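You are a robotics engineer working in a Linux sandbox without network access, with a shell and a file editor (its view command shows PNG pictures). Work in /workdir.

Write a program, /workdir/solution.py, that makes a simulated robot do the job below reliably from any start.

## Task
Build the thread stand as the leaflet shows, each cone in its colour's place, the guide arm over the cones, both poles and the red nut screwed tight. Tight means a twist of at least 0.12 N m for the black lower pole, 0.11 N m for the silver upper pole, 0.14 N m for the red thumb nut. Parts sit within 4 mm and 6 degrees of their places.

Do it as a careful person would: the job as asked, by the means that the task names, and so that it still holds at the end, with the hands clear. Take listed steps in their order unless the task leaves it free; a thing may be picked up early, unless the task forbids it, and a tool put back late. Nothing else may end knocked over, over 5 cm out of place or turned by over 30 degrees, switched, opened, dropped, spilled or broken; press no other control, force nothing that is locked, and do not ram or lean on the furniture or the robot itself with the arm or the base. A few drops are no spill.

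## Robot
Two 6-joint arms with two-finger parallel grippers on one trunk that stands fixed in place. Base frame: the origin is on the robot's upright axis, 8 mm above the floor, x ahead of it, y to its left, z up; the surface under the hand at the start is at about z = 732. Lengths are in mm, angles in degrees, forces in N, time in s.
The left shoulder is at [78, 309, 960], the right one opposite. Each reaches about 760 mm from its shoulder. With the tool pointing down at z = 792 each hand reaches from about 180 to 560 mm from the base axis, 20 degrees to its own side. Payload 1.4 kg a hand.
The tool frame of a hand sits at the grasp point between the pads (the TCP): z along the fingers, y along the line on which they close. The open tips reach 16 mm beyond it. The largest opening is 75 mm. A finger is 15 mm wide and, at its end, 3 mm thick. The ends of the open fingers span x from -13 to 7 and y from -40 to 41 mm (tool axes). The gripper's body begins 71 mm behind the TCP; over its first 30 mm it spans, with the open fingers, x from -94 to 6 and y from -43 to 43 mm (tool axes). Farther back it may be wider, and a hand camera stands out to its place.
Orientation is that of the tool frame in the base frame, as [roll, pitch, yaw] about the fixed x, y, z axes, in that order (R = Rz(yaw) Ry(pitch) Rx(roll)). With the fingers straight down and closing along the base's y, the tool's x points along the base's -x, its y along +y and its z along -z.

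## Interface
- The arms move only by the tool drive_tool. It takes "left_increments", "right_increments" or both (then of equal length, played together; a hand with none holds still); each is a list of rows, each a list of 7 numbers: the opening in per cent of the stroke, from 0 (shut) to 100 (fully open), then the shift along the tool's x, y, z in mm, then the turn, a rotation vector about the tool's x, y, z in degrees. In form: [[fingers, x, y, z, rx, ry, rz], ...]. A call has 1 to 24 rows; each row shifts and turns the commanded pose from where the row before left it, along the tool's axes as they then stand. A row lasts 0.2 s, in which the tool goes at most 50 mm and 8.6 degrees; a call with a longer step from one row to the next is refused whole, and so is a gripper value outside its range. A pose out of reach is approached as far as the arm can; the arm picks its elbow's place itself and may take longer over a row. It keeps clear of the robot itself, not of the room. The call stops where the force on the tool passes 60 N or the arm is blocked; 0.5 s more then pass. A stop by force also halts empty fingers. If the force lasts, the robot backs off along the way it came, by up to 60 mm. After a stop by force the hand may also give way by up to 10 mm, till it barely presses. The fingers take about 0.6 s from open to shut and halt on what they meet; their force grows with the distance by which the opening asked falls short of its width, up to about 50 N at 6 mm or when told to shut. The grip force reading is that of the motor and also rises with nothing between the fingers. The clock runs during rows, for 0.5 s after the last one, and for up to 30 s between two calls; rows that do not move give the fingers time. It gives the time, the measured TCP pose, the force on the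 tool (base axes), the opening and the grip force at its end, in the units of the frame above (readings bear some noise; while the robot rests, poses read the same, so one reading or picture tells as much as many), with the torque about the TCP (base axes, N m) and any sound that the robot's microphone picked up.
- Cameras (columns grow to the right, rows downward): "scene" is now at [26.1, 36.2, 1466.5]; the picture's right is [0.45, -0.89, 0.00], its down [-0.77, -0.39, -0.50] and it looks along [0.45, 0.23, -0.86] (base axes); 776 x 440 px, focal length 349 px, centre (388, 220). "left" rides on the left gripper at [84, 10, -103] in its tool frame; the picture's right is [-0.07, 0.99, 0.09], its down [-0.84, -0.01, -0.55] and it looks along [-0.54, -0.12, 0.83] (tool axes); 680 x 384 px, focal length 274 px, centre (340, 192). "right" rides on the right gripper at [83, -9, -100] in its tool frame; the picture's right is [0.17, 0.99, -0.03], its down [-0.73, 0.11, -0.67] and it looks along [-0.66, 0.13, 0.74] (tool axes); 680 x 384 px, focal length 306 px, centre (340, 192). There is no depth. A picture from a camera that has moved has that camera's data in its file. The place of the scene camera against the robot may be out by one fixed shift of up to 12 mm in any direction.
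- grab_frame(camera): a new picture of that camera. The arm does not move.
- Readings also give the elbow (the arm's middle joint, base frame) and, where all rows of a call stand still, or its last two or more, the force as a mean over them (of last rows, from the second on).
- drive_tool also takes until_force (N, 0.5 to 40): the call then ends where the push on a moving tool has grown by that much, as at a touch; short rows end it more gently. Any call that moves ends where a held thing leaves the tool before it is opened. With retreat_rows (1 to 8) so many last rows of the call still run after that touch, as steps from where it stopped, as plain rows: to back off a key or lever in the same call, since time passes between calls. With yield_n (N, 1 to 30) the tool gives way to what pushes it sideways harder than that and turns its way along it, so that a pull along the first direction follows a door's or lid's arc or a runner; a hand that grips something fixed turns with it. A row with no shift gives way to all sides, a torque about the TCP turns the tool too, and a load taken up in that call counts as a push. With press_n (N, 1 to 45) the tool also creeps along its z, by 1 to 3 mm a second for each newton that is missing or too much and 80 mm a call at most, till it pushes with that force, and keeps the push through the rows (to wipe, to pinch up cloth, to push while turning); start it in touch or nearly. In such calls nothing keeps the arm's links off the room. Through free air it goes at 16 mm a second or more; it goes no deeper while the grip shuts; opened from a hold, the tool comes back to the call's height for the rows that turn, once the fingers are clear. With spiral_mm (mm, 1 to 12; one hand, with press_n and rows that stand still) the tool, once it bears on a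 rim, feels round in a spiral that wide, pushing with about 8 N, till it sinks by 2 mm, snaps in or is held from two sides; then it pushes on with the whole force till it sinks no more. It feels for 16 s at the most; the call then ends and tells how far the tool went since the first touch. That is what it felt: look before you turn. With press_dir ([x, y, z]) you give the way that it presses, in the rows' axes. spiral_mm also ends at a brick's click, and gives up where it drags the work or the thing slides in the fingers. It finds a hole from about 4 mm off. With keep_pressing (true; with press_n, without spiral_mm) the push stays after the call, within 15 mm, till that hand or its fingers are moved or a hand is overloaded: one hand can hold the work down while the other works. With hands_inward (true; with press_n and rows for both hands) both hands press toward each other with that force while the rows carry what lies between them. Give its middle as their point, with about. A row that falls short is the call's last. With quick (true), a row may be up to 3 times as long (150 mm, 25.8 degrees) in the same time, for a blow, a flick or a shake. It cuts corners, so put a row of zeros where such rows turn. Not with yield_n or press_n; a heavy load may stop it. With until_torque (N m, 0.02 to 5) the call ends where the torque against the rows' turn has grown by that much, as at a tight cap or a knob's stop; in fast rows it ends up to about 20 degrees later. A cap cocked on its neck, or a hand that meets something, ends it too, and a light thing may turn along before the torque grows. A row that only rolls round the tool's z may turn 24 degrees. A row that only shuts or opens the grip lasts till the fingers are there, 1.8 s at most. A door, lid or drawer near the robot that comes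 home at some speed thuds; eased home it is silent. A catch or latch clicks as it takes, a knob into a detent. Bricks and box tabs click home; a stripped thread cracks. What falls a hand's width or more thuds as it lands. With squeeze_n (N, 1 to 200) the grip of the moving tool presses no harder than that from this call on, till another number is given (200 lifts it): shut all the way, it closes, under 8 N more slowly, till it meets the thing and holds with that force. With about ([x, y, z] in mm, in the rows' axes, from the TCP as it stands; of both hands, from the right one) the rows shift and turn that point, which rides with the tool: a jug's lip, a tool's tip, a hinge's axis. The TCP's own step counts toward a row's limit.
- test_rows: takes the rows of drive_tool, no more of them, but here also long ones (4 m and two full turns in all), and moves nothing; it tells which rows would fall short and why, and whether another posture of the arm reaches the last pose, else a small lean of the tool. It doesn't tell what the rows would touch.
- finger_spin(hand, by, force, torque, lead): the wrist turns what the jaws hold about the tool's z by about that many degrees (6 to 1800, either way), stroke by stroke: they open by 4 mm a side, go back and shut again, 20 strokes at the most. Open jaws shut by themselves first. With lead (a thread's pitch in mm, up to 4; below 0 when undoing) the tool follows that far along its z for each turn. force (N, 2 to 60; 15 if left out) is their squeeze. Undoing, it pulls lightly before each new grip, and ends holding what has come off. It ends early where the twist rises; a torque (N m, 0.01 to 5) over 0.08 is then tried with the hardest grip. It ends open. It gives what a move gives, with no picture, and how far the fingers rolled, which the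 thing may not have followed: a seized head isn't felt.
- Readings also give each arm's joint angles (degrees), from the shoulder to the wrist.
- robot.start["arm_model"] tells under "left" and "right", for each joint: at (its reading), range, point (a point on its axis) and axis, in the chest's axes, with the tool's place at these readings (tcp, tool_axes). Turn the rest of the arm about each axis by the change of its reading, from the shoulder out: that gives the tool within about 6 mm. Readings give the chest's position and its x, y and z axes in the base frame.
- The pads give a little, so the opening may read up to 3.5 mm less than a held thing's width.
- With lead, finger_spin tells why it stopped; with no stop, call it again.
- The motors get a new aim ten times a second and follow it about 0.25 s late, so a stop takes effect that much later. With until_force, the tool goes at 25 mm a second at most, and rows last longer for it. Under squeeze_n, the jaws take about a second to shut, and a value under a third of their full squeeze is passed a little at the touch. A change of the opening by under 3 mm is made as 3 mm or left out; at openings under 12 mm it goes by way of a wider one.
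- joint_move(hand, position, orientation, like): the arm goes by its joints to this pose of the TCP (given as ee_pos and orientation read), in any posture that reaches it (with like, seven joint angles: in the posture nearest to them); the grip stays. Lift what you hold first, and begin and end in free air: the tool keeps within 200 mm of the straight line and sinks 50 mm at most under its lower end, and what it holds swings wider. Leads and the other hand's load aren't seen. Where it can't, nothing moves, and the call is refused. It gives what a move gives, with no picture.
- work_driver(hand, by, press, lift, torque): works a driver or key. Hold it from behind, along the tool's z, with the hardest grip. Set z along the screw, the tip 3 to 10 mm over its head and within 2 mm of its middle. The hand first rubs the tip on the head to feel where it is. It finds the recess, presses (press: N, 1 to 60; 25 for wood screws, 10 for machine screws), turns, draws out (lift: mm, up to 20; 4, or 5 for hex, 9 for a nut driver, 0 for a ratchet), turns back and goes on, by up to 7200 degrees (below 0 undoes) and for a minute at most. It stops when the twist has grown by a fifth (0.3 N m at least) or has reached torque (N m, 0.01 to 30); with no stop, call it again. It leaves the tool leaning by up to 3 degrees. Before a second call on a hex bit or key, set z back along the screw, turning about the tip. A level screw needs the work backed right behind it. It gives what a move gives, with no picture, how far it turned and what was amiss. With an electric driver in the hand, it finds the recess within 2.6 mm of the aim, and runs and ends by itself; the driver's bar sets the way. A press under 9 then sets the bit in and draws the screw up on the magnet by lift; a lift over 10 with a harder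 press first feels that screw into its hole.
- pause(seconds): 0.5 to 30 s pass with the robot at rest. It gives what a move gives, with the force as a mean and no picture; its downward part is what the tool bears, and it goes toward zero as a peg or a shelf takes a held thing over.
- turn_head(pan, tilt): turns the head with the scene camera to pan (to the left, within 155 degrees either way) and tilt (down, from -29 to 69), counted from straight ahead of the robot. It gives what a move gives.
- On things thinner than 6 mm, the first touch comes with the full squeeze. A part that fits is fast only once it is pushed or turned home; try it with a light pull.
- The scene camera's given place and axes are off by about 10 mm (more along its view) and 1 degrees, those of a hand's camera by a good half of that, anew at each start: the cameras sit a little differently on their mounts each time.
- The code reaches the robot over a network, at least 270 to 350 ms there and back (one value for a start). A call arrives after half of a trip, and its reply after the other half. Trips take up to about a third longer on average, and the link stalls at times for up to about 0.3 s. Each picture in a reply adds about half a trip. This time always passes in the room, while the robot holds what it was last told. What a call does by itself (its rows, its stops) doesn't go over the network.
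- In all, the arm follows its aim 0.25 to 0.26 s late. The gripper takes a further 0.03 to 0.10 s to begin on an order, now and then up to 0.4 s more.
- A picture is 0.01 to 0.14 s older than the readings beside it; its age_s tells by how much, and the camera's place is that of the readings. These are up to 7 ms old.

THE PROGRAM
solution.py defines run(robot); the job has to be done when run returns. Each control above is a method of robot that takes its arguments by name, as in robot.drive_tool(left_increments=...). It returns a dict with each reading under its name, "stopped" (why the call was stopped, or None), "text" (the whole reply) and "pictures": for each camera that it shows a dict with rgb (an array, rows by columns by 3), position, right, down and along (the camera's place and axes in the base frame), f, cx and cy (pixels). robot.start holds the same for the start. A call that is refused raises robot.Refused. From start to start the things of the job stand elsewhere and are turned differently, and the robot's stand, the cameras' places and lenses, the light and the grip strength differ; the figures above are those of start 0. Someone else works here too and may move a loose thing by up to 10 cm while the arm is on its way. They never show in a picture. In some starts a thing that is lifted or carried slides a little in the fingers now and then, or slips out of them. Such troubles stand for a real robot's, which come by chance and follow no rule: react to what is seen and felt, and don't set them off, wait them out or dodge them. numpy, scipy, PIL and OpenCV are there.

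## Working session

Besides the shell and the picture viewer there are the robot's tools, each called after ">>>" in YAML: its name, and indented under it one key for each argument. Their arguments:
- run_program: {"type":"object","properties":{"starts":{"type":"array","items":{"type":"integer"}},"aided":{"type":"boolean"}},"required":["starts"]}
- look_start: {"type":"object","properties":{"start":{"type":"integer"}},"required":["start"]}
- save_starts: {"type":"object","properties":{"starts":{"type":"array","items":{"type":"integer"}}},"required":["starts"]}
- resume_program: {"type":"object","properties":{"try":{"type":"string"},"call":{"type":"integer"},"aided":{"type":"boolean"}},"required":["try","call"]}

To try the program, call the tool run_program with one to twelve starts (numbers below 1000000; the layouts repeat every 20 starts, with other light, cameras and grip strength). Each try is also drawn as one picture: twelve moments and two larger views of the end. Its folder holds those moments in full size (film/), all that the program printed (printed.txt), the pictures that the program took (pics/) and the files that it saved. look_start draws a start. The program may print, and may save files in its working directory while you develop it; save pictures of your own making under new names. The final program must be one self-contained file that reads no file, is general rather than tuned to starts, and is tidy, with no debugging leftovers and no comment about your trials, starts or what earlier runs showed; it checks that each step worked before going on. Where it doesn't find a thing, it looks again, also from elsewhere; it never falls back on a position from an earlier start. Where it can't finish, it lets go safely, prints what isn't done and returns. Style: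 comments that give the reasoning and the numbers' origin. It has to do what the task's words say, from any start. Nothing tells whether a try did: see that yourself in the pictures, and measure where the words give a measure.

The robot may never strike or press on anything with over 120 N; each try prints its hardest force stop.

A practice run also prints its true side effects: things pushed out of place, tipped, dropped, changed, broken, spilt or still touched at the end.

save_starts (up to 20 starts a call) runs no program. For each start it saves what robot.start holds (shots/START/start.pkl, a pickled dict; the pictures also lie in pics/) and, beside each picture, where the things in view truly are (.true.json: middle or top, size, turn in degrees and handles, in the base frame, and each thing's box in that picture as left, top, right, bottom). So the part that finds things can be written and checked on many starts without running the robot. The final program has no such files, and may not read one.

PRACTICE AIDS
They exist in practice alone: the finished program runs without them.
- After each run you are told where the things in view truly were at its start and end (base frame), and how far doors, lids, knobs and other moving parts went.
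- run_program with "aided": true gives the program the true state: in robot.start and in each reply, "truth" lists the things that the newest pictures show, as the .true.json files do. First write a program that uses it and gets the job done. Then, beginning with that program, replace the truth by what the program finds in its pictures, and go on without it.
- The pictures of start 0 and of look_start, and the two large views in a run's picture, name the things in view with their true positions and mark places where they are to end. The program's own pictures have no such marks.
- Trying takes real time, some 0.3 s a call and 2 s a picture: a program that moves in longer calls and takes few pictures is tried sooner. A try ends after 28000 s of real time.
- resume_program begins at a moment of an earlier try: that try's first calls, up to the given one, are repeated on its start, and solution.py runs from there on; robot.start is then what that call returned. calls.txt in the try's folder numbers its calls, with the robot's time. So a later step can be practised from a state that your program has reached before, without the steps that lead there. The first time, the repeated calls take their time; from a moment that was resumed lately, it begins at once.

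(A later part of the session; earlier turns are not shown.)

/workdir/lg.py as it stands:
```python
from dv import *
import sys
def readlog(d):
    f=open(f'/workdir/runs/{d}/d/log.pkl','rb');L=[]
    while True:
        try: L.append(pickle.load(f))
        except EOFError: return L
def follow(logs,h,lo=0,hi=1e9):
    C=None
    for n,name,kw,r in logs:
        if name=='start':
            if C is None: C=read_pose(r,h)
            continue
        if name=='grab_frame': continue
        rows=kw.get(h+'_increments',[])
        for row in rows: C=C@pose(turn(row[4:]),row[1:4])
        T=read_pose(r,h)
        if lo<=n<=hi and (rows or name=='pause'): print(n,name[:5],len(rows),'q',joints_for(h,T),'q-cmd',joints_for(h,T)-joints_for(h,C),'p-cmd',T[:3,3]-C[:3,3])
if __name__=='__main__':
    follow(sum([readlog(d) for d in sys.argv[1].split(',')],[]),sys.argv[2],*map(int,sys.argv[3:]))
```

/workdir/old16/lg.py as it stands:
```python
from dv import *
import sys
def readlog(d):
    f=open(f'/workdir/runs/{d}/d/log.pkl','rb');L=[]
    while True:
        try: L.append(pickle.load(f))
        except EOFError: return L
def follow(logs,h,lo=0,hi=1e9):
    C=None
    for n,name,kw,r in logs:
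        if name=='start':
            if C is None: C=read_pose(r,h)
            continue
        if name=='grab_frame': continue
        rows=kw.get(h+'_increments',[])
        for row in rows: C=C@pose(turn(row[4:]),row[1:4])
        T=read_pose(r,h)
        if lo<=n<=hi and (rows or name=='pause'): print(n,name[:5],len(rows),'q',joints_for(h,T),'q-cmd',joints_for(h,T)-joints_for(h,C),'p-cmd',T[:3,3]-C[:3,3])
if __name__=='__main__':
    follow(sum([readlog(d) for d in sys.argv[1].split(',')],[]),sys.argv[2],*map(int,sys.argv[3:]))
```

```bash
cd /workdir && cat src/g_look.py && sed -n 140,325p src/c_kin.py
```

```text
# ----------------------------------------------------------------------------
# Looking around.
# ----------------------------------------------------------------------------
def watch(rig, hand, point, cost, reserved=()):
    """Bring a hand's camera to where it sees a point. cost(yaw, pitch, distance) ranks the
    viewpoints. Returns whether one could be reached."""
    world, arm = rig.world, rig.arms[hand]
    room, blockers = Room(world, hand, reserved=reserved), world.blockers([OTHER[hand]])
    options = itertools.product(heading(point - arm.root) + np.arange(-90, 91, 15), range(-30, 61, 15),
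                                (170, 210, 260, 320, 390, 470))
    routes = 0
    for option in sorted(options, key=lambda option: cost(*option)):
        T = rig.viewpoint(hand, point, *option)
        q, eye = arm.solve(T), (T @ world.cameras[hand].relative())[:3, 3]
        if joint_room(q) > 4 and q[2] > 42 and world.visible(point[None], eye, blockers)[0] and room.around(q) > 28:
            try:
                rig.go(hand, T)
                return True
            except NoWay:
                routes += 1
                if routes == 3:
                    break
    return False


def near(yaw, pitch, distance):
    """A cost for watch: how far a viewpoint is from this one."""
    return lambda y, p, d: abs(wrap(y - yaw)) + abs(p - pitch) + abs(d - distance) / 4


def nearest_hand(point):
    return min(HANDS, key=lambda hand: norm(point - ROOTS[hand]))


def face(rig, hand, thing, side, distance=230):
    """Bring a camera close to a thing, so many degrees aside of the arm's direction."""
    P = thing.point(thing.shape.cloud)
    top = level(P.mean(0)) + Z * (P[:, 2].max() + 3)
    return watch(rig, hand, top, near(heading(top - ROOTS[hand]) + side, 15, distance))


def look_at(rig, hand, thing, side, distance=230):
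    """Whether a thing shows in a close picture."""
    return face(rig, hand, thing, side, distance) and thing in rig.look(hand).found


def confirm(rig, hand, thing):
    """Look at a thing from other sides until it shows."""
    return any(thing in rig.world.things and look_at(rig, hand, thing, side) for side in (35, -35, 0))


def overlook(rig, pan=15):
    """A picture from the head, with all that it shows taken in."""
    if norm(np.subtract(rig.reply["head pan, tilt"], (pan, 57))) > 2:
        rig.call("turn_head", pan=pan, tilt=57)
    view = rig.picture("scene")
    if rig.world.unseen_height:
        find_table(rig.world, view)
    view.found = keep_up(rig.world, view)
    find_missing(rig.world, view)
    if pan == 15:
        note_changes(rig.world, view)
    return view


def examine(rig, thing):
    """From afar, a fallen part can't be told from a standing one, nor always from clutter.
    Take close pictures from three sides, and keep the pose that suits them best, if any does."""
    world, shots = rig.world, []
    hand = nearest_hand(thing.pose()[:3, 3])
    rig.park(OTHER[hand])
    for side in (35, -35, 0):
        if face(rig, hand, thing, side, 210):
            view = rig.picture(hand)
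            world.track(view)
            view.camera = Still(view.camera)
            shots.append((view, [blocker for blocker in world.blockers() if blocker[3] is not thing]))
    support, T, leaning = likeliest_pose(world, shots, thing.kind, thing.pose()) if shots else (0, None, False)
    debug("examined", thing.kind, "%.2f" % support, thing.pose()[:3, 3], shots and (T[:3, 3], round(tilt_of(T))), leaning)
    if support < (0.48 if thing.kind in STEEL else 0.6):       # steel mirrors the table, which dims its edges
        world.dismiss(thing)
    else:
        thing.put(world.table, inv(world.table.pose()) @ T, 0.25 * np.array(freedom(thing.kind, T, 5, leaning)))
        thing.steady = thing.examined = True


def loose_parts(world):
    return [t for t in world.things if t.parent is world.table and t.kind not in ("foot", "rack", "leaflet")]


def search_views(rig, kind):
    """Pictures of the whole table: from the head, then from the hands, first where the thing was missed."""
    world = rig.world
    for pan in (15, 40, -15, 15):
        for hand in HANDS:
            rig.park(hand)
        yield overlook(rig, pan)
    places = [world.missed[kind][1][:2, 3]] if kind in world.missed else []
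    for place in places + [(x, y) for y in (550, 300, 50, -50, -250) for x in (350, 580)]:
        point = np.array([*place, world.table_z() + 110])
        hand = nearest_hand(point)
        rig.park(OTHER[hand])
        if watch(rig, hand, point, near(heading(point - ROOTS[hand]), -15, 260)):
            yield rig.look(hand)


def look_for(rig, kind, count):
    """Search until so many things of a kind are known for sure, standing or fallen. Returns whether they are."""
    world, views = rig.world, search_views(rig, kind)

    def doubtful():
        return [t for t in loose_parts(world) if t.kind == kind and not t.examined
                and (not t.steady or kind == "eyelet" or kind in world.missed)]

    while True:
        for thing in doubtful():
            examine(rig, thing)
        if len(world.all(kind)) >= count:
            return True
        view = next(views, None)
        if view is None:
            world.phantoms.clear()      # one of them may have been real
            return False
        if view.found and len(world.all(kind)) < count:
            find_one(world, view, kind, fallen=True)


def calibrate(rig, hand):
    """Show the arm's camera the known things from varied postures; that tells the arm's errors."""
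    world, root = rig.world, ROOTS[hand]
    foot = world.one("foot").pose()[:3, 3]
    own = [t.pose()[:3, 3] for t in world.things if t.kind in (CONES if hand == "left" else ("rack", "guide arm"))]
    own = np.mean(own or [foot], axis=0)
    matched = 0
    for share, yaw, pitch, distance in ((0.5, 0, -15, 280), (0.5, 30, 0, 280), (1, 0, 0, 210), (1, -30, -15, 210),
                                        (0, -45, 0, 210), (0, 0, 15, 210), (0, 45, 0, 210)):
        point = foot + share * (own - foot)
        if watch(rig, hand, point + Z * 110, near(heading(point - root) + yaw, pitch, distance)):
            view = rig.picture(hand)
            if rig.opening[hand] > 30 and world.fit_fingers(view, hand):
                rig.fingers(hand, 25)
                view = rig.picture(hand)
                world.fit_fingers(view, hand)
            matched += len(keep_up(world, view)) > 1
            if matched > 2:
                find_missing(world, view)
    rig.fingers(hand, STROKE)
    rig.park(hand)
    if matched < 4:
        raise Trouble("the %s camera's pictures don't agree with the head's" % hand)


def survey(rig):
    """Find the kit, learn the arms' errors and read the leaflet. Returns the cones from left to right."""
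    world = rig.world
    if world.table_top is None:
        view = world.view("scene", rig.robot.start["pictures"]["scene"])
        find_table(world, view)
        if find_one(world, view, "foot"):
            find_leaflet(world, view)       # it stands tall enough to be in an arm's way
    for hand in HANDS:
        rig.opening[hand] = STROKE
        rig.park(hand)
    for pan in (10, 35, -12):
        overlook(rig, pan)
    if not world.one("foot") or not world.one("leaflet"):
        raise Trouble("the foot or the leaflet doesn't show")
    for hand in HANDS:
        calibrate(rig, hand)
    world.unseen_height = 0.0
    orders = [read_colour_order(world, overlook(rig))]
    for hand, side in itertools.product(HANDS, (0, 30, -30)):
        if orders[-1] and orders.count(orders[-1]) > 1:
            break
        point = world.one("leaflet").point(on_leaflet([(0, 100)])[0] - 5 * Y)
        if watch(rig, hand, point, near(heading(point - ROOTS[hand]) + side, 30, 320)):
            view = rig.look(hand)
            if world.fit(view, [world.one("leaflet")], world.blockers()):
                orders.append(read_colour_order(world, view))
    else:
        raise Trouble("the cones' colours can't be read from the leaflet")
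    for kind, count in KIT.items():
        look_for(rig, kind, count)
    return orders[-1]
        self.index = belief.add([738.0], [8.0])     # "about 732", and the stand differs by a centimetre

    def pose(self):
        return pose(p=Z * self.belief.x[self.index])

    def twists(self):
        return self.belief.twists((self.index, np.eye(6)[:, 2:3]))


class Head:
    def __init__(self, belief):
        self.belief, self.read = belief, np.eye(4)
        self.index = belief.add(0, [5.0] * 3)       # the task's fixed shift of up to 12 mm

    def pose(self):
        return shifted(self.read, self.belief.x[self.index])

    def twists(self):
        return self.belief.twists((self.index, np.eye(6)[:, :3]))


class Arm:
    """True tool pose = mounting error, then the joints as read + offsets + sag + play."""
    PLAY = np.array([0.12, 0.04, 0.06, 0.08, 0.10, 0.12])      # degrees that the model leaves unexplained

    def __init__(self, belief, hand, reply):
        self.belief, self.hand, self.root = belief, hand, ROOTS[hand]
        self.mounting = belief.add(0, [10, 10, 8, 0.7, 0.9, 0.7])
        self.offsets = belief.add(0, [0.5, 0.8, 1.0, 3.0, 3.0, 2.0])
        self.sag = belief.add([0, 0.045, 0.03, 0.4, 1.4, 0], [0, 0.03, 0.05, 0.25, 0.5, 0])      # degrees per N m
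        self.play = belief.add(0, self.PLAY)
        self.q = joints_for(hand, read_pose(reply, hand))
        self.gap = reply[hand + "_finger_gap"]

    def moved_to(self, read):
        """Take a new reading. A joint that has turned may rest elsewhere in its play."""
        q = joints_for(self.hand, read)
        if q is not None:
            keep = np.exp(-np.maximum(np.abs(q - self.q) - 0.05, 0) / 4)
            b = self.belief
            b.x[self.play] *= keep
            b.P[self.play, :] *= keep[:, None]
            b.P[:, self.play] *= keep
            b.loosen(self.play, self.PLAY * np.sqrt(1 - keep ** 2))
            self.q = q

    def strain(self, times=3):
        """A push bends the arm by about 0.3 mm a newton, which the readings don't show."""
        self.belief.loosen(self.play, times * self.PLAY)

    def base(self):
        step = self.belief.x[self.mounting]
        return shifted(turned(np.eye(4), step[3:], self.root), step[:3])

    def errors(self, q):
        x = self.belief.x
        return x[self.offsets] + x[self.play] + x[self.sag] * gravity_torques(link_frames(self.hand, q))

    def frames(self, q=None):
        q = self.q if q is None else q
        return self.base() @ link_frames(self.hand, q + self.errors(q))

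    def pose(self, q=None):
        return self.frames(q)[6]

    def solve(self, T):
        """The readings at which the tool is truly at T, or None."""
        q = joints_for(self.hand, inv(self.base()) @ T)
        return None if q is None else q - self.errors(q - self.belief.x[self.offsets])

    def twists(self):
        frames = self.frames()
        joints = turn_twists(joint_axes(frames), frames[:6, :3, 3])
        return self.belief.twists((self.mounting, free_twists(np.eye(3), frames[0, :3, 3])), (self.offsets, joints),
                                  (self.play, joints), (self.sag, joints * gravity_torques(frames)))


class Frame:
    """A frame that rides on another at an uncertain place."""

    def __init__(self, parent, local, spread):
        self.belief, self.parent, self.local = parent.belief, parent, local
        self.index = self.belief.add(0, spread)

    def relative(self):
        return nudged(self.local, self.belief.x[self.index])

    def pose(self):
        return self.parent.pose() @ self.relative()

    def twists(self):
        V, T = self.parent.twists(), self.parent.pose()
        V[:, self.index] = free_twists(T[:3, :3], (T @ self.relative())[:3, 3])
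        return V


class Still:
    """A camera as it stood at one moment, taken as certain."""

    def __init__(self, camera):
        self.place, self.none = camera.pose(), camera.belief.twists()

    def pose(self):
        return self.place

    def twists(self):
        return self.none


class Thing(Frame):
    """A part of the kit: on the table, on another part or in a hand."""

    def __init__(self, kind, size, parent, local, spread):
        super().__init__(parent, local, spread)
        self.kind, self.shape, self.size = kind, SHAPES[kind], size
        self.axis = np.array([*{"guide arm": GUIDE_HUB, "foot": FOOT_STUD}.get(kind, (0, 0)), 0.0])     # where it mates
        self.shown = 0.0        # share of its edges that the last picture should have shown
        self.match = None       # share of those that it did show; None if out of sight
        self.support = 0.0      # the same with its faint edges counted in
        self.steady = False     # a hand's camera has seen it since it last moved
        self.examined = False   # and the face that it rests on has been checked
        self.built = False
        self.twist = None       # N m to which it has been screwed tight

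    def scale(self):
        return self.belief.x[self.size][0]

    def relative(self):
        T = super().relative()
        if isinstance(self.parent, Thing):
            T[:3, 3] *= self.scale()
        return T

    def root(self):
        return self.parent.root() if isinstance(self.parent, Thing) else self

    def point(self, local):
        return apply(self.pose(), np.multiply(local, self.scale()))

    def put(self, parent, local, spread):
        self.parent, self.local, self.steady, self.examined = parent, local, False, False
        if isinstance(parent, Thing):
            self.local = pose(local[:3, :3], local[:3, 3] / self.scale())
        self.belief.reset(self.index, 0, spread)

    def loosen(self, spread):
        self.belief.loosen(self.index, spread)

    def doubt(self, pivot, shift, tilt):
        """Independent errors of the pose, as columns: shifts, and turns about a pivot in the parent's frame."""
        errors = np.diag(np.r_[shift, tilt].astype(float))
        errors[:3, 3:] = np.cross(np.diag(tilt) * RAD, self.relative()[:3, 3] - pivot).T
        return errors

    def leeway(self):
        """How it may have moved unnoticed. In a hand it slides down or pivots between the pads;
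        on a pin or in a hole it rocks, and the guide arm swings."""
        if isinstance(self.parent, Arm):
            slide = np.r_[3 * self.parent.pose()[2, :3], 0, 0, 0]
            return np.c_[self.doubt(Z * 8, (1.2, 0.2, 1.2), (0.5, 4, 0.5)), slide]
        if isinstance(self.parent, Thing):
            pivot = apply(self.relative(), self.axis)
            return self.doubt(pivot, (0.5, 0.5, 1.5), (1.5, 1.5, 5 * (self.kind == "guide arm")))
        return np.diag(lying(3, 4 * (self.spread()[5] > 0)))

    def spread(self):
        return np.sqrt(np.maximum(self.belief.P[self.index, self.index], 0))


class Finger:
    """Rides on the tool; its outline in a picture shows where the camera sits on the hand."""
    size, kind = None, "finger"

    def __init__(self, arm, side):
        self.arm, self.side, self.shape, self.twists = arm, side, FINGERS[side], arm.twists

    def pose(self):
        return self.arm.pose() @ pose(p=Y * self.side * self.arm.gap / 2)

    def scale(self):
        return 1.0


def lying(shift, spin=0.0, height=0.1, tilt=0.0):
    """Standard deviations for a thing that rests on a level face."""
    return [shift, shift, height, tilt, tilt, spin]
```

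```bash
cd /workdir && cat fy.py ckl.py f.sh && cat dbg*.py 2>/dev/null | head -150; ls; ls runs | tail -14
```

```text
"""true and believed foot pose at each checkpoint"""
import sys,re;sys.path[:0]=['/workdir']
from lg import *
import pickle
for d in sorted(glob.glob(f'runs/{sys.argv[1]}*')):
    L=readlog(d[5:]);marks={int(m[1]):m[2] for l in open(d+'/d/out.txt') for m in [re.match(r'(\d+) == done (\w+)',l)] if m}
    f=None;out=[];prev=None;pe=None
    for n,name,kw,r in L:
        for t in r.get('truth',[]):
            if NAME.get(t['name'])=='foot':
                f=t;cur=(*t['centre'][:2],t['yaw'])
                if prev is None or np.abs(np.subtract(cur,prev)).max()>1.4: out.append('[%d T %.0f %.0f %.0f]'%(n,*cur));prev=cur
        if n in marks and f:
            _,rig,_=pickle.load(open(f'{d}/d/ck_{n}.pkl','rb'));T=rig.world.one('foot').pose();e=wrap(heading(T[:3,0])-f['yaw'])
            if pe is None or abs(e-pe)>0.7: out.append('%s:%.1f'%(marks[n],e));pe=e
    print(d[5:],*out)
import sys; sys.path.insert(0,'/workdir')
from dv import *
def cks(d): return sorted(glob.glob(f'/workdir/runs/{d}/d/ck_*.pkl'),key=lambda f:int(f.split('_')[-1][:-4]))
def ck(d,i):
    n,rig,res=pickle.load(open(cks(d)[i],'rb'))
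    for t in rig.world.things: t.shape=SHAPES[t.kind]
    rig.world.__dict__.setdefault('missed',{})
    return rig,rig.world,res
#!/bin/bash
# f.sh [args of full.go]
cd /workdir; cat src/[a-y]_*.py > core.py; echo "import sys; sys.path.insert(0,'/workdir')
import full
def run(robot): full.go(robot,$1)" > solution.py; python3 -c "import full"; python3 -m pyflakes core.py 2>/dev/null | grep -v "'trace'\|'debug'"
__pycache__
ba.pkl
ba.py
ba2.py
build.sh
bz.py
chk.py
chk0.png
chk1.png
ckl.py
core.py
dr.py
drop.py
dv.py
eng.py
err.py
err2.py
ex.py
f.sh
fall.py
ff.py
full.py
fy.py
gy.py
inhand.py
ins.sh
jumps.py
kfit.py
ld.py
lf.py
lg.py
lib0.py
m.png
mock.py
mont.py
nutlog.py
old16
old17
old19
old27
old28
p.py
p2.py
pics
poses.pkl
rec.py
rp.py
runs
shots
sm.py
snap
snapt.py
solution.py
src
src_bak1
src_bak2
src_bak3
src_bak4
src_bak5
st.py
start0
stirx.py
stiry.py
sub.py
sv.py
svall.py
t1.py
t2.py
t3.py
t4.py
t5.py
tr.py
tt.py
v
x.sh
yaws.py
028_start308
028_start310
028_start311
028_start312
029_start307
029_start309
029_start313
029_start314
029_start315
029_start316
029_start317
029_start318
029_start319
029_start320
```

```bash
cd /workdir && cat src/f_motion.py | sed -n 1,224p
```

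```text
# ----------------------------------------------------------------------------
# Moving without touching anything.
# ----------------------------------------------------------------------------
class Trouble(Exception):
    """A step didn't work; the caller looks again and retries it."""


class NoWay(Trouble):
    """An arm has no free way to a pose; nothing has moved."""


class Room:
    """All that one arm has to keep clear of, as points, frozen at this moment."""

    def __init__(self, world, hand, without=(), close_work=False, reserved=()):
        """For close work the other arm is taken to be out of the way, and the fingers, which then move
        slowly and under the camera, need a third of the clearance. reserved: more bodies to avoid."""
        self.world, self.hand, self.arm, self.close_work = world, hand, world.arms[hand], close_work
        things = [t for t in world.things if t not in without and t.root().parent is not self.arm]
        # A thing that is missed may still be where it was, until it is found again.
        missed = [body for kind, body in world.missed.items() if len(world.all(kind)) < KIT[kind] and not close_work]
        bodies = [*bodies_of(things), *missed, *reserved, *world.robot_bodies([] if close_work else [OTHER[hand]])]
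        self.points = np.vstack([apply(T, shape.cloud * scale) for shape, T, scale in bodies])
        self.squares, self.floor = (self.points ** 2).sum(1), world.table_z() + world.unseen_height
        held = world.held(hand)
        self.load = [] if held is None or held in without else [(held.shape, held.relative(), held.scale())]

    def clearance(self, bodies, enough=60.0):
        """The least distance of some bodies from the room, or enough if it is more."""
        for shape, T, scale in bodies:
            middle = apply(T, shape.middle * scale)
            enough = min(enough, (shape.cloud @ T[2, :3]).min() * scale + T[2, 3] - self.floor)
            reach = shape.radius * scale + max(enough, 0)
            P = self.points[self.squares - self.points @ (2 * middle) < reach ** 2 - middle @ middle]
            P = apply(inv(T), P) / scale
            P = P[((P > shape.low - max(enough, 0)) & (P < shape.high + max(enough, 0))).all(1)]
            if len(P):
                enough = min(enough, shape.distance(P).min() * scale)
        return enough

    def around(self, q, gap=None, enough=60.0):
        """The clearance of the arm and its load at these joint angles."""
        bodies = self.world.arm_bodies(self.hand, q, gap)[:-1]
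        tool = bodies[2][1]
        if self.close_work:
            enough, bodies = 3 * self.clearance(bodies[:2], enough / 3), bodies[2:]
        return self.clearance(bodies + [(shape, tool @ T, scale) for shape, T, scale in self.load], enough)

    def along(self, poses, gap=None, enough=60.0):
        """The least clearance on straight lines through some tool poses; -99 if out of reach."""
        for A, B in zip(poses, poses[1:]):
            for share in np.linspace(0, 1, int(max(apart(A, B)) / 12) + 2):
                q = self.arm.solve(between(A, B, share))
                if joint_room(q) < 0:
                    return -99.0
                enough = self.around(q, gap, enough)
                if enough < 0:
                    return enough
        return enough

    def route(self, start, goal, margin):
        """Joint angles to pass on the way, found by growing a tree from both ends, or None.
        The margin that is asked grows from what there is at the ends."""
        ends = [(self.arm.pose(q)[:3, 3], min(0.7 * c, c - 1.5)) for q in (start, goal) for c in [self.around(q)]]
        random, trees = np.random.default_rng(0), [[[start]], [[goal]]]

        def spare(q):
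            at = self.arm.pose(q)[:3, 3]
            return self.around(q) - min(margin, *(least + 0.007 * margin * norm(at - end) for end, least in ends))

        def passable(a, b):
            length, done = np.abs(b - a) @ LEVERS, 0.0
            while done < length:
                more = spare(a + (b - a) * done / length)
                if more < 0:
                    return False
                done += more + 10
            return True

        def anywhere(wild):
            """Between the ends, with the shoulder leaning back, which lifts the hand and draws it in."""
            via = start + (goal - start) * np.clip(random.uniform(-0.3, 1.3), 0, 1)
            return via + wild * random.uniform(0.2, 1) * random.normal([0, -25, 0, 0, 0, 0], [20, 15, 20, 20, 15, 15])

        def onward(tree):
            """A short way on from a branch, mostly upward; that gets out of narrow places."""
            T = self.arm.pose(tree[random.integers(len(tree))][-1])
            return self.arm.solve(shifted(turned(T, Z * random.normal(0, 15), T[:3, 3]), random.normal(Z * 45, 40)))

        path = [start, goal] if passable(start, goal) else None
        for attempt in range(400):
            if path:
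                break
            via = onward(trees[attempt % 2]) if attempt > 30 and attempt % 3 else anywhere(min(1, 0.3 + attempt / 60))
            if joint_room(via) < 0 or spare(via) < 0:
                continue
            links = []
            for tree in trees:
                near = sorted(tree, key=lambda branch: np.abs(branch[-1] - via) @ LEVERS)[:3]
                link = next((branch for branch in near if passable(branch[-1], via)), None)
                if link:
                    tree.append(link + [via])
                    links.append(link)
            if len(links) == 2:
                path = links[0] + [via] + links[1][::-1]
        for i in range(len(path or ()) - 2, 0, -1):
            if passable(path[i - 1], path[i + 1]):
                del path[i]
        return path


LEVERS = np.array([700, 700, 500, 270, 200, 120]) * RAD     # mm that a degree of each joint moves the hand at most
SIGHT = unit([-0.35, 0, 0.94])      # in tool axes: where a hand's camera sees past the fingers
PARKED = {hand: pose(tool_turn(60 * side, 20), (200, 560 * side, 1030)) for hand, side in zip(HANDS, (1, -1))}


class Rig:
    """The robot's controls, with every reply and picture passed on to the world."""

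    def __init__(self, robot):
        self.robot, self.reply, self.world = robot, robot.start, World(robot.start)
        self.arms = self.world.arms
        self.opening = {hand: arm.gap for hand, arm in self.arms.items()}       # as last asked, in mm
        self.aims, self.holds = {}, {}

    def call(self, control, **arguments):
        try:
            self.reply = getattr(self.robot, control)(**arguments)
        except self.robot.Refused as refusal:
            raise Trouble("%s was refused: %s" % (control, refusal))
        for hand, arm in self.arms.items():
            arm.moved_to(read_pose(self.reply, hand))
            arm.gap = self.reply[hand + "_finger_gap"]
        return self.reply["stopped"]

    def picture(self, camera):
        return self.world.view(camera, self.robot.grab_frame(camera=camera)["pictures"][camera])

    def look(self, camera):
        view = self.picture(camera)
        view.found = keep_up(self.world, view)
        if view.found:
            find_missing(self.world, view)
        return view

    def rows(self, hand, angles):
        """The rows that lead through a series of joint readings."""
        poses, opening = [link_frames(hand, q)[6] for q in angles], min(100.0, 100 * self.opening[hand] / STROKE)
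        steps = [inv(A) @ B for A, B in zip(poses, poses[1:])]
        return np.round([[opening, *step[:3, 3], *turn_of(step[:3, :3])] for step in steps], 3).tolist()

    def play(self, hand, rows, **options):
        for first in range(0, len(rows), 24):
            if self.call("drive_tool", **{hand + "_increments": rows[first:first + 24]}, **options):
                break
        return self.reply["stopped"]

    def go(self, hand, T):
        """Take the tool to a pose by a free way. A narrow one is taken at half the speed, so as not to cut corners."""
        arm = self.arms[hand]
        goal = arm.solve(T)
        if joint_room(goal) < -2:
            raise NoWay("out of the %s arm's reach" % hand)
        room = Room(self.world, hand)
        for pace in (1.0, 0.5):
            path = room.route(arm.q, goal, 22 * pace)
            if path:
                break
        else:
            raise NoWay("no free way for the %s arm" % hand)
        angles = [self.aims.pop(hand, arm.q), arm.q]
        for a, b in zip(path, path[1:]):
            fine = [link_frames(hand, q)[6] for q in np.linspace(a, b, 9)]
            steps = 8 / pace * max(np.max(np.divide(apart(A, B), (40, 8))) for A, B in zip(fine, fine[1:]))
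            angles += list(np.linspace(a, b, int(steps) + 2)[1:])
        if self.play(hand, self.rows(hand, angles)):
            raise Trouble("the %s arm was stopped: %s" % (hand, self.reply["stopped"]))

    def line(self, hand, *goals, step=12.0, touching=False, **options):
        """Take the tool straight through some poses, step mm in a row. Returns why it was stopped, if it was.
        The soft arm presses with about 1.3 N for each mm that its aim lies beyond what it touches, so with
        touching that aim is remembered, and the next move begins by taking it back."""
        arm = self.arms[hand]
        angles = [self.aims.get(hand, arm.solve(arm.pose()))]
        for A, B in zip((arm.pose(angles[0]), *goals), goals):
            count = int(np.max(np.divide(apart(A, B), (step, min(1.5 * step, 7.5))))) + 1
            angles += [arm.solve(between(A, B, share)) for share in np.linspace(0, 1, count + 1)[1:]]
        if min(map(joint_room, angles[1:])) < min(-3, joint_room(arm.q) - 1):
            raise Trouble("out of the %s arm's reach" % hand)
        if self.aims.pop(hand, None) is not None or touching:
            arm.strain()
        if not self.play(hand, self.rows(hand, angles), **options) and touching:
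            self.aims[hand] = angles[-1]
        return self.reply["stopped"]

    def relax(self, hand):
        """Stop pressing, or the hand would spring forward as it lets go."""
        if hand in self.aims:
            self.line(hand, self.arms[hand].pose())

    def settle(self, hand, T, within=0.7, height=1.2):
        """Friction leaves the tool about a millimetre off its command, and a joint that breaks
        free overshoots, so add a part of what is missing until it is close, sideways and in height."""
        for _ in range(8):
            now = self.arms[hand].pose()
            if norm((T[:3, 3] - now[:3, 3]) / (within, within, height)) < 1 and apart(now, T)[1] < 1:
                break
            self.line(hand, between(now, T, 0.7))

    def fingers(self, hand, opening, **options):
        self.opening[hand] = opening
        self.play(hand, [[min(100.0, 100 * opening / STROKE), 0, 0, 0, 0, 0, 0]], **options)
        return self.arms[hand].gap

    def park(self, hand):
        if apart(self.arms[hand].pose(), PARKED[hand])[0] > 60:
            self.go(hand, PARKED[hand])

    def viewpoint(self, hand, point, yaw, pitch, distance):
        """The tool pose from which the hand's camera has a point well in its picture."""
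        R = tool_turn(yaw, pitch)
        return pose(R, point - R @ (self.world.cameras[hand].relative()[:3, 3] + distance * SIGHT))
```

```bash
cd /workdir && cat full.py dv.py lg.py sub.py x.sh build.sh; ./f.sh; python3 fy.py 029
```

```text
"""practice wrapper round core.build: log, overlays, checkpoints"""
import sys; sys.path.insert(0,'/workdir')
from dv import *
from rec import Rec
import core,traceback,builtins
S={}
def debug(*a):
    print(S['rig'].robot.n,*a,file=S['f'],flush=True)
def trace(rig,h,tag,thing,seat):
    r=rig.reply;extra=[l for l in r['text'].split('\n') if not l.startswith(('left','right','chest','head','t:')) and l.strip()]
    debug('  ',tag,turn(-Z*yaw_of(rig.arms[h].pose()))@(thing.point(thing.axis)-seat.entry()),'m %.2f'%(thing.match or 0),'F',r[h+'_force'],r[h+'_finger_gap'])
core.trace=trace;core.debug=debug;core.print=lambda *a:debug('!!',*a)
_ku=core.keep_up
def ku(w,v):
    before=list(w.things);f=_ku(w,v)
    if S:
        cv2.imwrite(f"d/o{S['rig'].robot.n:04d}.jpg",overlay(w,v),[1,88])
        gone=[(t.kind,t.pose()[:2,3].round().tolist()) for t in before if t not in w.things]
        if gone or not f: debug('forgot',gone,'found',len(f))
    return f
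core.keep_up=ku
_rf=core.refit
def rf(w,v,t):
    A=t.pose();m=t.support;ok=_rf(w,v,t)
    if ok and S and (t.parent is not w.table or apart(A,t.pose())[0]>4): debug('refit',t.kind,'%.1f mm %.1f deg'%apart(A,t.pose()),'%.2f>%.2f'%(m,t.support))
    return ok
core.refit=rf
_call=Rig.call
def call(self,c,**k):
    s=_call(self,c,**k);extra=[l for l in self.reply['text'].split('\n') if not l.startswith(('left','right','chest','head','t:')) and l.strip()]
    if extra: debug('  >',' | '.join(extra)[:160])
    return s
Rig.call=call
def ck(name):
    rig=S['rig'];robot=rig.robot;rig.robot=None;pickle.dump((robot.n,rig,S['res']),open(f'd/ck_{robot.n}.pkl','wb'));rig.robot=robot
    debug('== done',name,'t=%.0f'%rig.reply['t'],'real %.0f cpu %.0f'%(time.time()-S['t0'],time.process_time()))
class Enough(Exception): pass
def memo(f):
    def g(rig,*a,**k):
        i=S['i'];S['i']+=1
        if i<len(S['res']): return S['res'][i]
        if i>=S['upto']: raise Enough
        r=f(rig,*a,**k);S['res'].append(r)
        if i==0: debug(r,[(k,len(rig.world.all(k))) for k in KIT if len(rig.world.all(k))!=KIT[k]],'foot',rig.world.one('foot').pose()[:3,3],'size',rig.world.belief.x[rig.world.size])
        ck('%d %s'%(i,' '.join(getattr(x,'__name__',None) or getattr(x,'kind','') for x in a[:2])));return r
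    return g
core.persist=memo(core.persist)
def start(robot,path=None,upto=99):
    if path:
        n,rig,res=pickle.load(open(path,'rb'));rig.robot=Rec(robot,n)
        for t in rig.world.things: t.shape=SHAPES[t.kind]
    else: rig=Rig(Rec(robot));res=[]
    S.update(rig=rig,res=res,i=0,f=open('d/out.txt','w'),t0=time.time(),upto=upto);return rig
def go(robot,path=None,upto=99):
    rig=start(robot,path,upto)
    try:
        for _ in build(rig): pass
        debug('BUILT');print('built')
    except Enough: pass
    except Exception as e: debug('FAILED',traceback.format_exc()[-900:]);print('failed',S['i'],repr(e)[:150])
    try: clear_hands(rig,True);overlook(rig)
    except Exception as e: debug('END',repr(e))
    ck('end')
import os; os.environ['OMP_NUM_THREADS']='1'; os.environ['OPENBLAS_NUM_THREADS']='1'
from core import *
import pickle,glob,time,sys
np.set_printoptions(precision=2,suppress=True,linewidth=170)
NAME={'steel spindle':'spindle','black cone dish':'dish','white cone centre':'centre','teal thread cone':'teal cone','orange thread cone':'orange cone','cream thread cone':'cream cone','green guide arm':'guide arm','pink thread eyelet':'eyelet','black lower pole':'lower pole','silver upper pole':'upper pole','parts rack':'rack','thread stand foot':'foot','red thumb nut':'nut'}
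def overlay(w,v,sc=2):
    im=cv2.resize(v.rgb[...,::-1].astype(np.uint8),None,fx=sc,fy=sc,interpolation=cv2.INTER_CUBIC);B=w.blockers()
    for t in w.things:
        o=w.outline(v,t,B)
        if o:
            for u in v.project(t.point(o.points)): cv2.circle(im,tuple(np.round(((u+.5)*sc-.5)*8).astype(int).tolist()),6,(0,255,255) if (t.match or 0)>=.55 else (0,0,255),-1,cv2.LINE_AA,3)
    return im
def compare(w,T):
    E=[];miss=[]
    for t in T:
        c=[x.point(x.shape.middle)-t['centre'] for x in w.all(NAME[t['name']])]
        e=min(c,key=norm) if c else None
        if e is None or norm(e)>45: miss.append(NAME[t['name']])
        else: E.append(e)
    return np.array(E),miss
from dv import *
import sys
def readlog(d):
    f=open(f'/workdir/runs/{d}/d/log.pkl','rb');L=[]
    while True:
        try: L.append(pickle.load(f))
        except EOFError: return L
def follow(logs,h,lo=0,hi=1e9):
    C=None
    for n,name,kw,r in logs:
        if name=='start':
            if C is None: C=read_pose(r,h)
            continue
        if name=='grab_frame': continue
        rows=kw.get(h+'_increments',[])
        for row in rows: C=C@pose(turn(row[4:]),row[1:4])
        T=read_pose(r,h)
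        if lo<=n<=hi and (rows or name=='pause'): print(n,name[:5],len(rows),'q',joints_for(h,T),'q-cmd',joints_for(h,T)-joints_for(h,C),'p-cmd',T[:3,3]-C[:3,3])
if __name__=='__main__':
    follow(sum([readlog(d) for d in sys.argv[1].split(',')],[]),sys.argv[2],*map(int,sys.argv[3:]))
def sub(f,a,b,n=1):
    if '/' not in f and not f.endswith('.py'):
        import glob; f=glob.glob(f'/workdir/src/{f}_*.py')[0]
    s=open(f).read(); assert a in s,(f,a); assert n!=1 or s.count(a)==1,('many',f,a); open(f,'w').write(s.replace(a,b))
def cut(f,a,b,new):
    "replace from marker a up to (not including) marker b (None: end)"
    if '/' not in f and not f.endswith('.py'):
        import glob; f=glob.glob(f'/workdir/src/{f}_*.py')[0]
    s=open(f).read(); i=s.index(a); j=len(s) if b is None else s.index(b,i+1); open(f,'w').write(s[:i]+new+s[j:])
#!/bin/bash
# x.sh: experiment on stdin -> solution.py importing core
cd /workdir; cat src/[a-y]_*.py > core.py; { echo "import sys; sys.path.insert(0,'/workdir')
from dv import *
from rec import *
import core"; cat; } > solution.py; python3 -c "import ast;ast.parse(open('solution.py').read());import core"
#!/bin/bash
# build.sh: the self-contained solution, without the practice log lines
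cd /workdir; cat src/[a-y]_*.py > core.py; grep -vE '^\s*(debug|trace)\(' core.py > solution.py; python3 -c "import solution"; python3 -m pyflakes solution.py 2>/dev/null; awk 'length>120' solution.py; wc -l solution.py
029_start307 [350 T 557 170 -51] 9:-0.2
029_start309 [125 T 556 -14 -89] 4:-0.6 [181 T 558 -14 -89] [212 T 556 -13 -89] [243 T 559 -9 -93] [258 T 556 -10 -94] 5:4.4 6:-1.4 [879 T 553 -10 -96] 19:0.6 [927 T 556 -7 -99] [928 T 564 2 -109] 20:13.1 end:-0.4
029_start313 [281 T 568 170 -118] 7:0.7 11:-0.3
029_start314 [108 T 602 146 -39] 4:-0.7 [993 T 604 149 -40] 22:1.5 [1038 T 606 151 -42] 24:2.5
029_start315 [262 T 587 109 -111] 7:-0.9
029_start316 [84 T 527 -46 -94] 4:-0.5 [700 T 529 -50 -92] [725 T 530 -51 -90] 19:-5.5 27:-4.1
029_start317 [92 T 570 189 -90] 4:-0.7
029_start318 [243 T 448 -5 -80] 7:0.6 15:-0.4 19:0.6
029_start319 [652 T 543 162 -47] 18:-1.3
029_start320 [262 T 529 178 -60] 7:-0.8
```

```bash
cd /workdir && cat src/h_plan.py; cat rec.py; grep -n "^[A-Z_, ]* =" src/b_shapes.py | cut -c1-170
```

```text
# ----------------------------------------------------------------------------
# Choosing grips. The stand is too far and too high for fingers that point straight
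# down, so they lean forward. They always close level, across the part's axis.
# ----------------------------------------------------------------------------
class Grip:
    """How a kind of part is held. places: where on its axis the pads may take it, and how far
    behind their tips (low parts get the very tips); lift: what frees it from where it stands."""

    def __init__(self, places, width, squeeze, lift=30.0):
        self.places, self.width, self.squeeze, self.lift = places, width, squeeze, lift
        self.gap = min(STROKE, width + 18)


HARD = 200      # as a squeeze: no limit, which gives about 50 N
GRIPS = {
    "lower pole": Grip([(95, 11), (65, 11)], 16.5, HARD), "upper pole": Grip([(70, 11), (45, 11)], 15.0, HARD),
    "spindle": Grip([(60, 11), (85, 11)], 7.4, HARD, lift=55), "dish": Grip([(9, 0)], 20.2, 40),
    "centre": Grip([(12, 0), (20, 0), (20, 7)], 35.0, 30), "guide arm": Grip([(9.5, 0)], 20.6, 50),
    "nut": Grip([(8, 0), (13, 3.5)], 28.5, 26), "eyelet": Grip([(9.5, 0), (12.5, 3.5)], 13.8, 25),
    "foot": Grip([(FOOT_TOP + 5.5, 0)], 23.0, HARD, lift=0), **{cone: Grip([(76, 9)], 46.0, 25) for cone in CONES},
}
YAWS = np.array(sorted(range(-100, 101, 10), key=abs))      # from the arm's own direction
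PITCHES = sorted({*range(-180, 180, 6), 45, 51, 56})    # finer where the arm reaches farthest
BEST_PITCH = 36     # leaves the wrist mid-range over the stand and the camera a good view


def tool_at(point, yaw, pitch, bite, floor=0.0):
    """The tool pose that has a point between the pads, bite behind the tips, which stay off the floor.
    At the very tips it is the lower corner of a leaning pad that holds."""
    R = tool_turn(yaw, pitch)
    T = pose(R, point - R @ (0 if bite else pitch / 12, 0, 15 - bite))
    return shifted(T, Z * max(0.0, floor + 1.5 - apply(T, TIP_CORNERS)[:, 2].min()))


class Hold(NamedTuple):
    """A hand's place on a part; pitch counts from the part's axis, side from the guide arm's bar."""
    hand: str
    height: float
    bite: float
    pitch: float
    side: float = None

    def tool(self, thing, T, yaw, lean=0.0):
        """The tool pose with the part at T, its axis leaning by lean toward the hand's heading yaw."""
        floor = (thing.shape.cloud @ T[2, :3]).min() * thing.scale() + T[2, 3]
        point = apply(T, (thing.axis + Z * self.height) * thing.scale())
        return tool_at(point, yaw, wrap(self.pitch - lean), self.bite, floor)


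class Seat:
    """Where a part goes: its axis meets the point `at` of the thing `on`, and from there it sinks
    by depth, the last mm of that (thread) by being screwed."""

    def __init__(self, kind, on, at, depth, thread=0.0):
        self.kind, self.on, self.at = kind, on, at
        self.depth, self.free = depth * on.scale(), (depth - thread) * on.scale()
        self.friction = [0.08]      # N m that the arm reads while the part turns freely

    def entry(self):
        return self.on.point(self.at)

    def pose(self, thing, sunk):
        """The pose of the part when it has sunk so far; it heads as the foot does."""
        R = self.on.root().pose()[:3, :3]
        return pose(R, self.entry() - Z * sunk - R @ thing.axis * thing.scale())


def backed_off(T):
    """Where the hand waits before it takes a part and after it has let go."""
    return shifted(T, Z * 12 - 45 * T[:3, 2])


def access_cost(room, T, gap, lift, limit=np.inf):
    """How awkward it is to reach a tool pose from behind and to go straight up from it; inf if it can't be
    done or is above limit. A stretched arm strays, so a straight elbow counts."""
    arm, poses = room.arm, [backed_off(T), T, shifted(T, Z * lift)]
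    cost = abs(wrap(yaw_of(T) - heading(T[:3, 3] - arm.root))) / 4
    q = arm.solve(T) if cost < limit else None
    if joint_room(q) < 0:
        return np.inf
    least = min(joint_room(q), *(joint_room(arm.solve(P)) for P in poses[::2]))
    cost += 1.2 * max(0, 15 - least) + 0.6 * max(0, 60 - q[2])
    clear = room.around(q, gap, 20) if least >= 0 and cost < limit else 0
    if clear > 3.5 and cost + 3 * (20 - clear) < limit:
        clear = room.along(poses, gap, clear)
    return cost + 3 * (20 - clear) if clear > 3.5 else np.inf


def fits_hand(thing, T, tool):
    """Whether the part at T stays clear of the palm and the camera."""
    P = apply(T, thing.shape.cloud * thing.scale())
    return all(shape.distance(apply(inv(B), P)).min() > 5 for shape, B, _ in hand_bodies(tool, 0)[2:])


FALLEN = 35     # degrees; a part that is tilted less only leans on something


def on_its_side(T):
    return FALLEN < tilt_of(T) < 180 - FALLEN


def stances(T, root):
    """(yaw, lean): the headings from which level jaws can take a part at T, and how far it leans that way."""
    axis, spin = T[:3, 2], heading(T[:3, 0])
    if on_its_side(T):
        return [(heading(axis), tilt_of(T)), (heading(axis) + 180, -tilt_of(T))]
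    axes = [(yaw, turn(-Z * yaw) @ axis) for yaw in spin + np.round(heading(T[:3, 3] - root) - spin, -1) + YAWS]
    return [(yaw, np.arctan2(ahead, up) / RAD) for yaw, (ahead, aside, up) in axes if abs(aside) < np.sin(11 * RAD)]


class Stop:
    """A pose in which a part rests, with (cost, yaw, lean) for each Hold that a hand can have on it there."""

    def __init__(self, world, thing, T, lift, only=None, reserved=()):
        self.pose, self.ways, grip = T, {}, GRIPS[thing.kind]
        for hand in (hand for hand in HANDS if norm(level(T[:3, 3] - ROOTS[hand])) < 820):
            room = Room(world, hand, [thing], True, reserved)
            for (yaw, lean), place, pitch in itertools.product(stances(T, ROOTS[hand]), grip.places, PITCHES):
                side = round(yaw - heading(T[:3, 0])) % 360 if thing.kind == "guide arm" else None
                hold = Hold(hand, *place, pitch, side)
                upright = abs(lean) < FALLEN
                if -45 < wrap(pitch - lean) < 85 and (hold.bite or upright) and (only is None or hold in only):
                    extra = 4 * grip.places.index(place) + abs(pitch - BEST_PITCH) / 4 * upright
                    tool, limit = hold.tool(thing, T, yaw, lean), self.ways.get(hold, [np.inf])[0] - extra
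                    cost = access_cost(room, tool, grip.gap, lift, limit)
                    if cost < limit and fits_hand(thing, T, tool):
                        self.ways[hold] = cost + extra, yaw, lean
        self.cost = min((way[0] for way in self.ways.values()), default=np.inf)


class Carry(NamedTuple):
    cost: float
    hold: Hold
    source: Stop
    target: Stop


def easiest_carry(source, target):
    costs = {hold: way[0] + target.ways[hold][0] for hold, way in source.ways.items() if hold in target.ways}
    hold = min(costs, key=costs.get, default=None)
    return Carry(costs.get(hold, np.inf), hold, source, target)


def free_spots(world, thing):
    """Roomy places on the table: between the arms, and close in front of each, where its wrist turns farthest."""
    taken = np.vstack([t.point(t.shape.cloud[::4]) for t in world.things if t is not thing])
    spots = np.array([(x, y, world.table_z()) for x in range(250, 600, 20) for y in range(-400, 620, 20)
                      if within_reach(world, (x, y), 35 + thing.shape.radius)])
    room = np.array([norm(level(taken - spot), axis=1).min() for spot in spots]) - thing.shape.radius
    best = {np.argmax(np.minimum(room, 70) - 0.35 * norm(level(spots - (*wish, 0)), axis=1) - 999 * (room < 15))
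            for wish in ((380, 0), (300, 0), (470, 0), (320, 300), (320, -300))}
    return [spots[i] for i in best if room[i] >= 15]


def table_stops(world, thing, tilts, only=None, reserved=()):
    """Stops on the bare table, with the part's top tilted so far away from the arm or toward it."""
    stops = []
    for spot, tilt in itertools.product(free_spots(world, thing), tilts):
        away = heading(spot - ROOTS[nearest_hand(spot)])
        for spin in (0, -90, 90, 180) if thing.kind == "guide arm" else (0, 180) if tilt % 180 else (0,):
            T = shifted(resting_pose(thing.kind, turn(Z * (away + spin)) @ turn(Y * tilt), thing.scale()), spot)
            stops.append(Stop(world, thing, T, 30, only, reserved))
    return stops


def rests(thing):
    """The tilts at which a part may be put down. One that stands on its head is righted by way of lying.
    The wrist can't quite lay it flat from there, but it sinks onto its side from 14 degrees short."""
    tilt, upright = tilt_of(thing.pose()), [0] * (thing.kind != "spindle")
    if thing.kind not in FALLEN_TILTS or (tilt < FALLEN and upright):
        return upright
    flat = FALLEN_TILTS[thing.kind][-1]
    return upright + ([flat, flat + 14, 180] if tilt > 180 - FALLEN else [flat])


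def plan_carry(world, thing, goal, detours=True):
    """The first Carry on the easiest way to a goal Stop, with the cost of the whole way (inf if there is none).
    Where no one hold suits both ends, the part is set down on the table and taken anew."""
    source = Stop(world, thing, thing.pose(), GRIPS[thing.kind].lift)
    direct = easiest_carry(source, goal)
    detour = 90 if "pole" in thing.kind else 40     # a pole left standing by itself may topple
    if not detours or direct.cost <= source.cost + goal.cost + detour:
        return direct
    stops = table_stops(world, thing, rests(thing))
    best = {stop: easiest_carry(stop, goal) for stop in [source, *stops]}
    for _, a, b in itertools.product(range(3), best, stops):
        first = easiest_carry(a, b)
        if first.cost + detour + best[b].cost < best[a].cost:
            best[a] = first._replace(cost=first.cost + detour + best[b].cost)
    return best[source]


def plan_strokes(world, thing):
    """(Hold, first yaw, last yaw) of the widest clockwise stroke on a part that is screwed."""
    grip, T, best = GRIPS[thing.kind], thing.pose(), (-np.inf, None)
    for hand in HANDS:
        room = Room(world, hand, [thing], close_work=True)
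        for pitch, place in itertools.product(range(0, 85, 6), grip.places):
            hold, run = Hold(hand, *place, pitch), []
            for yaw in heading(T[:3, 3] - room.arm.root) + np.arange(-50, 51, 10):
                tool = hold.tool(thing, shifted(T, -Z * 4), yaw)      # it sinks as it is screwed
                q = room.arm.solve(tool)
                free = (joint_room(q) > 5 and room.around(q, grip.gap, 12) > 10 and fits_hand(thing, T, tool)
                        and joint_room(room.arm.solve(backed_off(shifted(tool, Z * 6)))) > 1)
                run = run + [(yaw, q[2])] if free else []
                merit = len(run) - abs(pitch - BEST_PITCH) / 20 - max(0, 60 - min([60] + [e for _, e in run])) / 7
                if len(run) > 2 and merit > best[0]:
                    best = merit, (hold, run[-1][0], run[0][0])
    if best[1] is None:
        raise Trouble("no hand can turn the %s" % thing.kind)
    return best[1]
"""practice harness: records calls, saves pictures/overlays, checkpoints"""
import os,pickle,time,cv2,numpy as np
class Rec:
    def __init__(s,robot,n0=0,verbose=False):
        s.robot=robot;s.start=robot.start;s.Refused=robot.Refused;s.n=n0;s.verbose=verbose;os.makedirs('d',exist_ok=True);s.log=open('d/log.pkl','wb');s.dump('start',{},robot.start)
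    def dump(s,name,kw,r):
        r=dict(r);P={}
        for c,p in r.get('pictures',{}).items():
            P[c]=dict(p);P[c]['rgb']=f'd/{s.n:04d}_{c}.png';cv2.imwrite(P[c]['rgb'],p['rgb'][...,::-1])
        r['pictures']=P;pickle.dump((s.n,name,kw,r),s.log);s.log.flush()
    def __getattr__(s,name):
        def f(**kw):
            r=getattr(s.robot,name)(**kw);s.n+=1;s.dump(name,kw,r);return r
        return f
def save(rig,name):
    robot=rig.robot;rig.robot=None;pickle.dump((robot.n,rig),open(f'd/ck_{name}.pkl','wb'));rig.robot=robot;print('checkpoint',name,robot.n)
def load(robot,path):
    n,rig=pickle.load(open(path,'rb'));rig.robot=Rec(robot,n);return rig
def say(rig,h,tag=''):
    r=rig.reply;extra=[l for l in r['text'].split('\n') if not l.startswith(('left','right','chest','head','t:')) and l.strip()]
    print(rig.robot.n,tag,'p',rig.arms[h].pose()[:3,3]-[0,0,rig.world.table_z()],'F',r[h+'_force'],r[h+'_ft_torque'],'gap',r[h+'_finger_gap'],r[h+'_finger_force'],r['stopped'] or '',' | '.join(extra)[:300])
def show(rig,v,tag=''):
    import dv;cv2.imwrite(f'd/o{rig.robot.n:04d}{tag}.png',dv.overlay(rig.world,v))
42:            P = ring(r, z, int(max(np.clip(3 * r / pixel, 10, 20), 2 * np.pi * r / step)) * (r > min(2 * pixel, 6)))
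65:FOOT_TOP, BOSS_TOP, STUD_TOP = 18.7, 28.4, 40.0
66:FOOT_HOLES = [(k * 84.2, -27.5) for k in (-1, 0, 1)]     # left to right, as the leaflet shows them
67:FOOT_STUD = (0.0, 45.9)
68:RACK_TOP, RACK_BLOCK_TOP = 20.9, 45.4
69:RACK_SPINDLES = [(x, -2.3, 7.5) for x in (-71.7, -23.9, 23.9)]
70:GUIDE_TOP, GUIDE_HUB_TOP = 4.4, 18.5
71:GUIDE_HOLES = [(k * 84.2, -36.8) for k in (-1, 0, 1)]
72:GUIDE_HUB = (0.0, 36.8)
73:LOWER_SHOULDER, LOWER_TOP = 119.0, 130.0
74:UPPER_SHOULDER, UPPER_TOP = 99.3, 128.0
75:SPINDLE_LENGTH, EYELET_STEM = 104.5, 4.3
76:SPINDLE_REST, CENTRE_REST, CONE_REST = 3.4, 36.0, 22.8      # heights over the foot's underside, once built
78:THREADS = {"lower pole": (11.6, 4.0), "upper pole": (9.4, 3.4), "nut": (9.6, 7.9)}
79:LEAFLET_UP = np.array([0, np.sin(30 * RAD), np.cos(30 * RAD)])   # it leans back by 30 degrees
122:CONE = lathe([(25.5, 0, 25.0, 9.6), (27.5, 9.6, 21.5, 93.2), (21.5, 93.2, 13.8, 98.0), (13.8, 98.0, 13.0, 104.8)],
124:SHAPES = {
140:CONES = ("teal cone", "orange cone", "cream cone")
141:STEEL = ("spindle", "upper pole")
156:FINGERS = {side: finger_shape(side) for side in (-1, 1)}
157:PALM = Shape([box(-95, 8, -50, 50, -82, -55), Round(31, -190, 31, -82, -44, 0)], step=14.0)
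158:HOUSING = Shape([Hull([(x, y, z) for x, z in ((88.5, -105), (102.5, -121.5), (82, -138.5), (68, -122))
160:WRIST = Shape([box(-105, -30, -33, 33, 20, 106), box(-45, 38, -42, 42, -38, 45)], step=22.0)
161:FOREARM = Shape([box(-98, 35, -45, 45, -40, 70), box(-95, -25, -36, 36, 70, 245)], step=25.0)
162:UPPER_ARM = Shape([Round(52, -40, 48, 264)], step=28.0)
163:TRUNK = Shape([box(-80, 160, -450, 450, 865, 895), Round(40, 895, 40, 1400, -45, 0),
165:TIP_CORNERS = [(-5.3, 0, 15), (5.4, 0, 15)]
166:STROKE = 75.0
```

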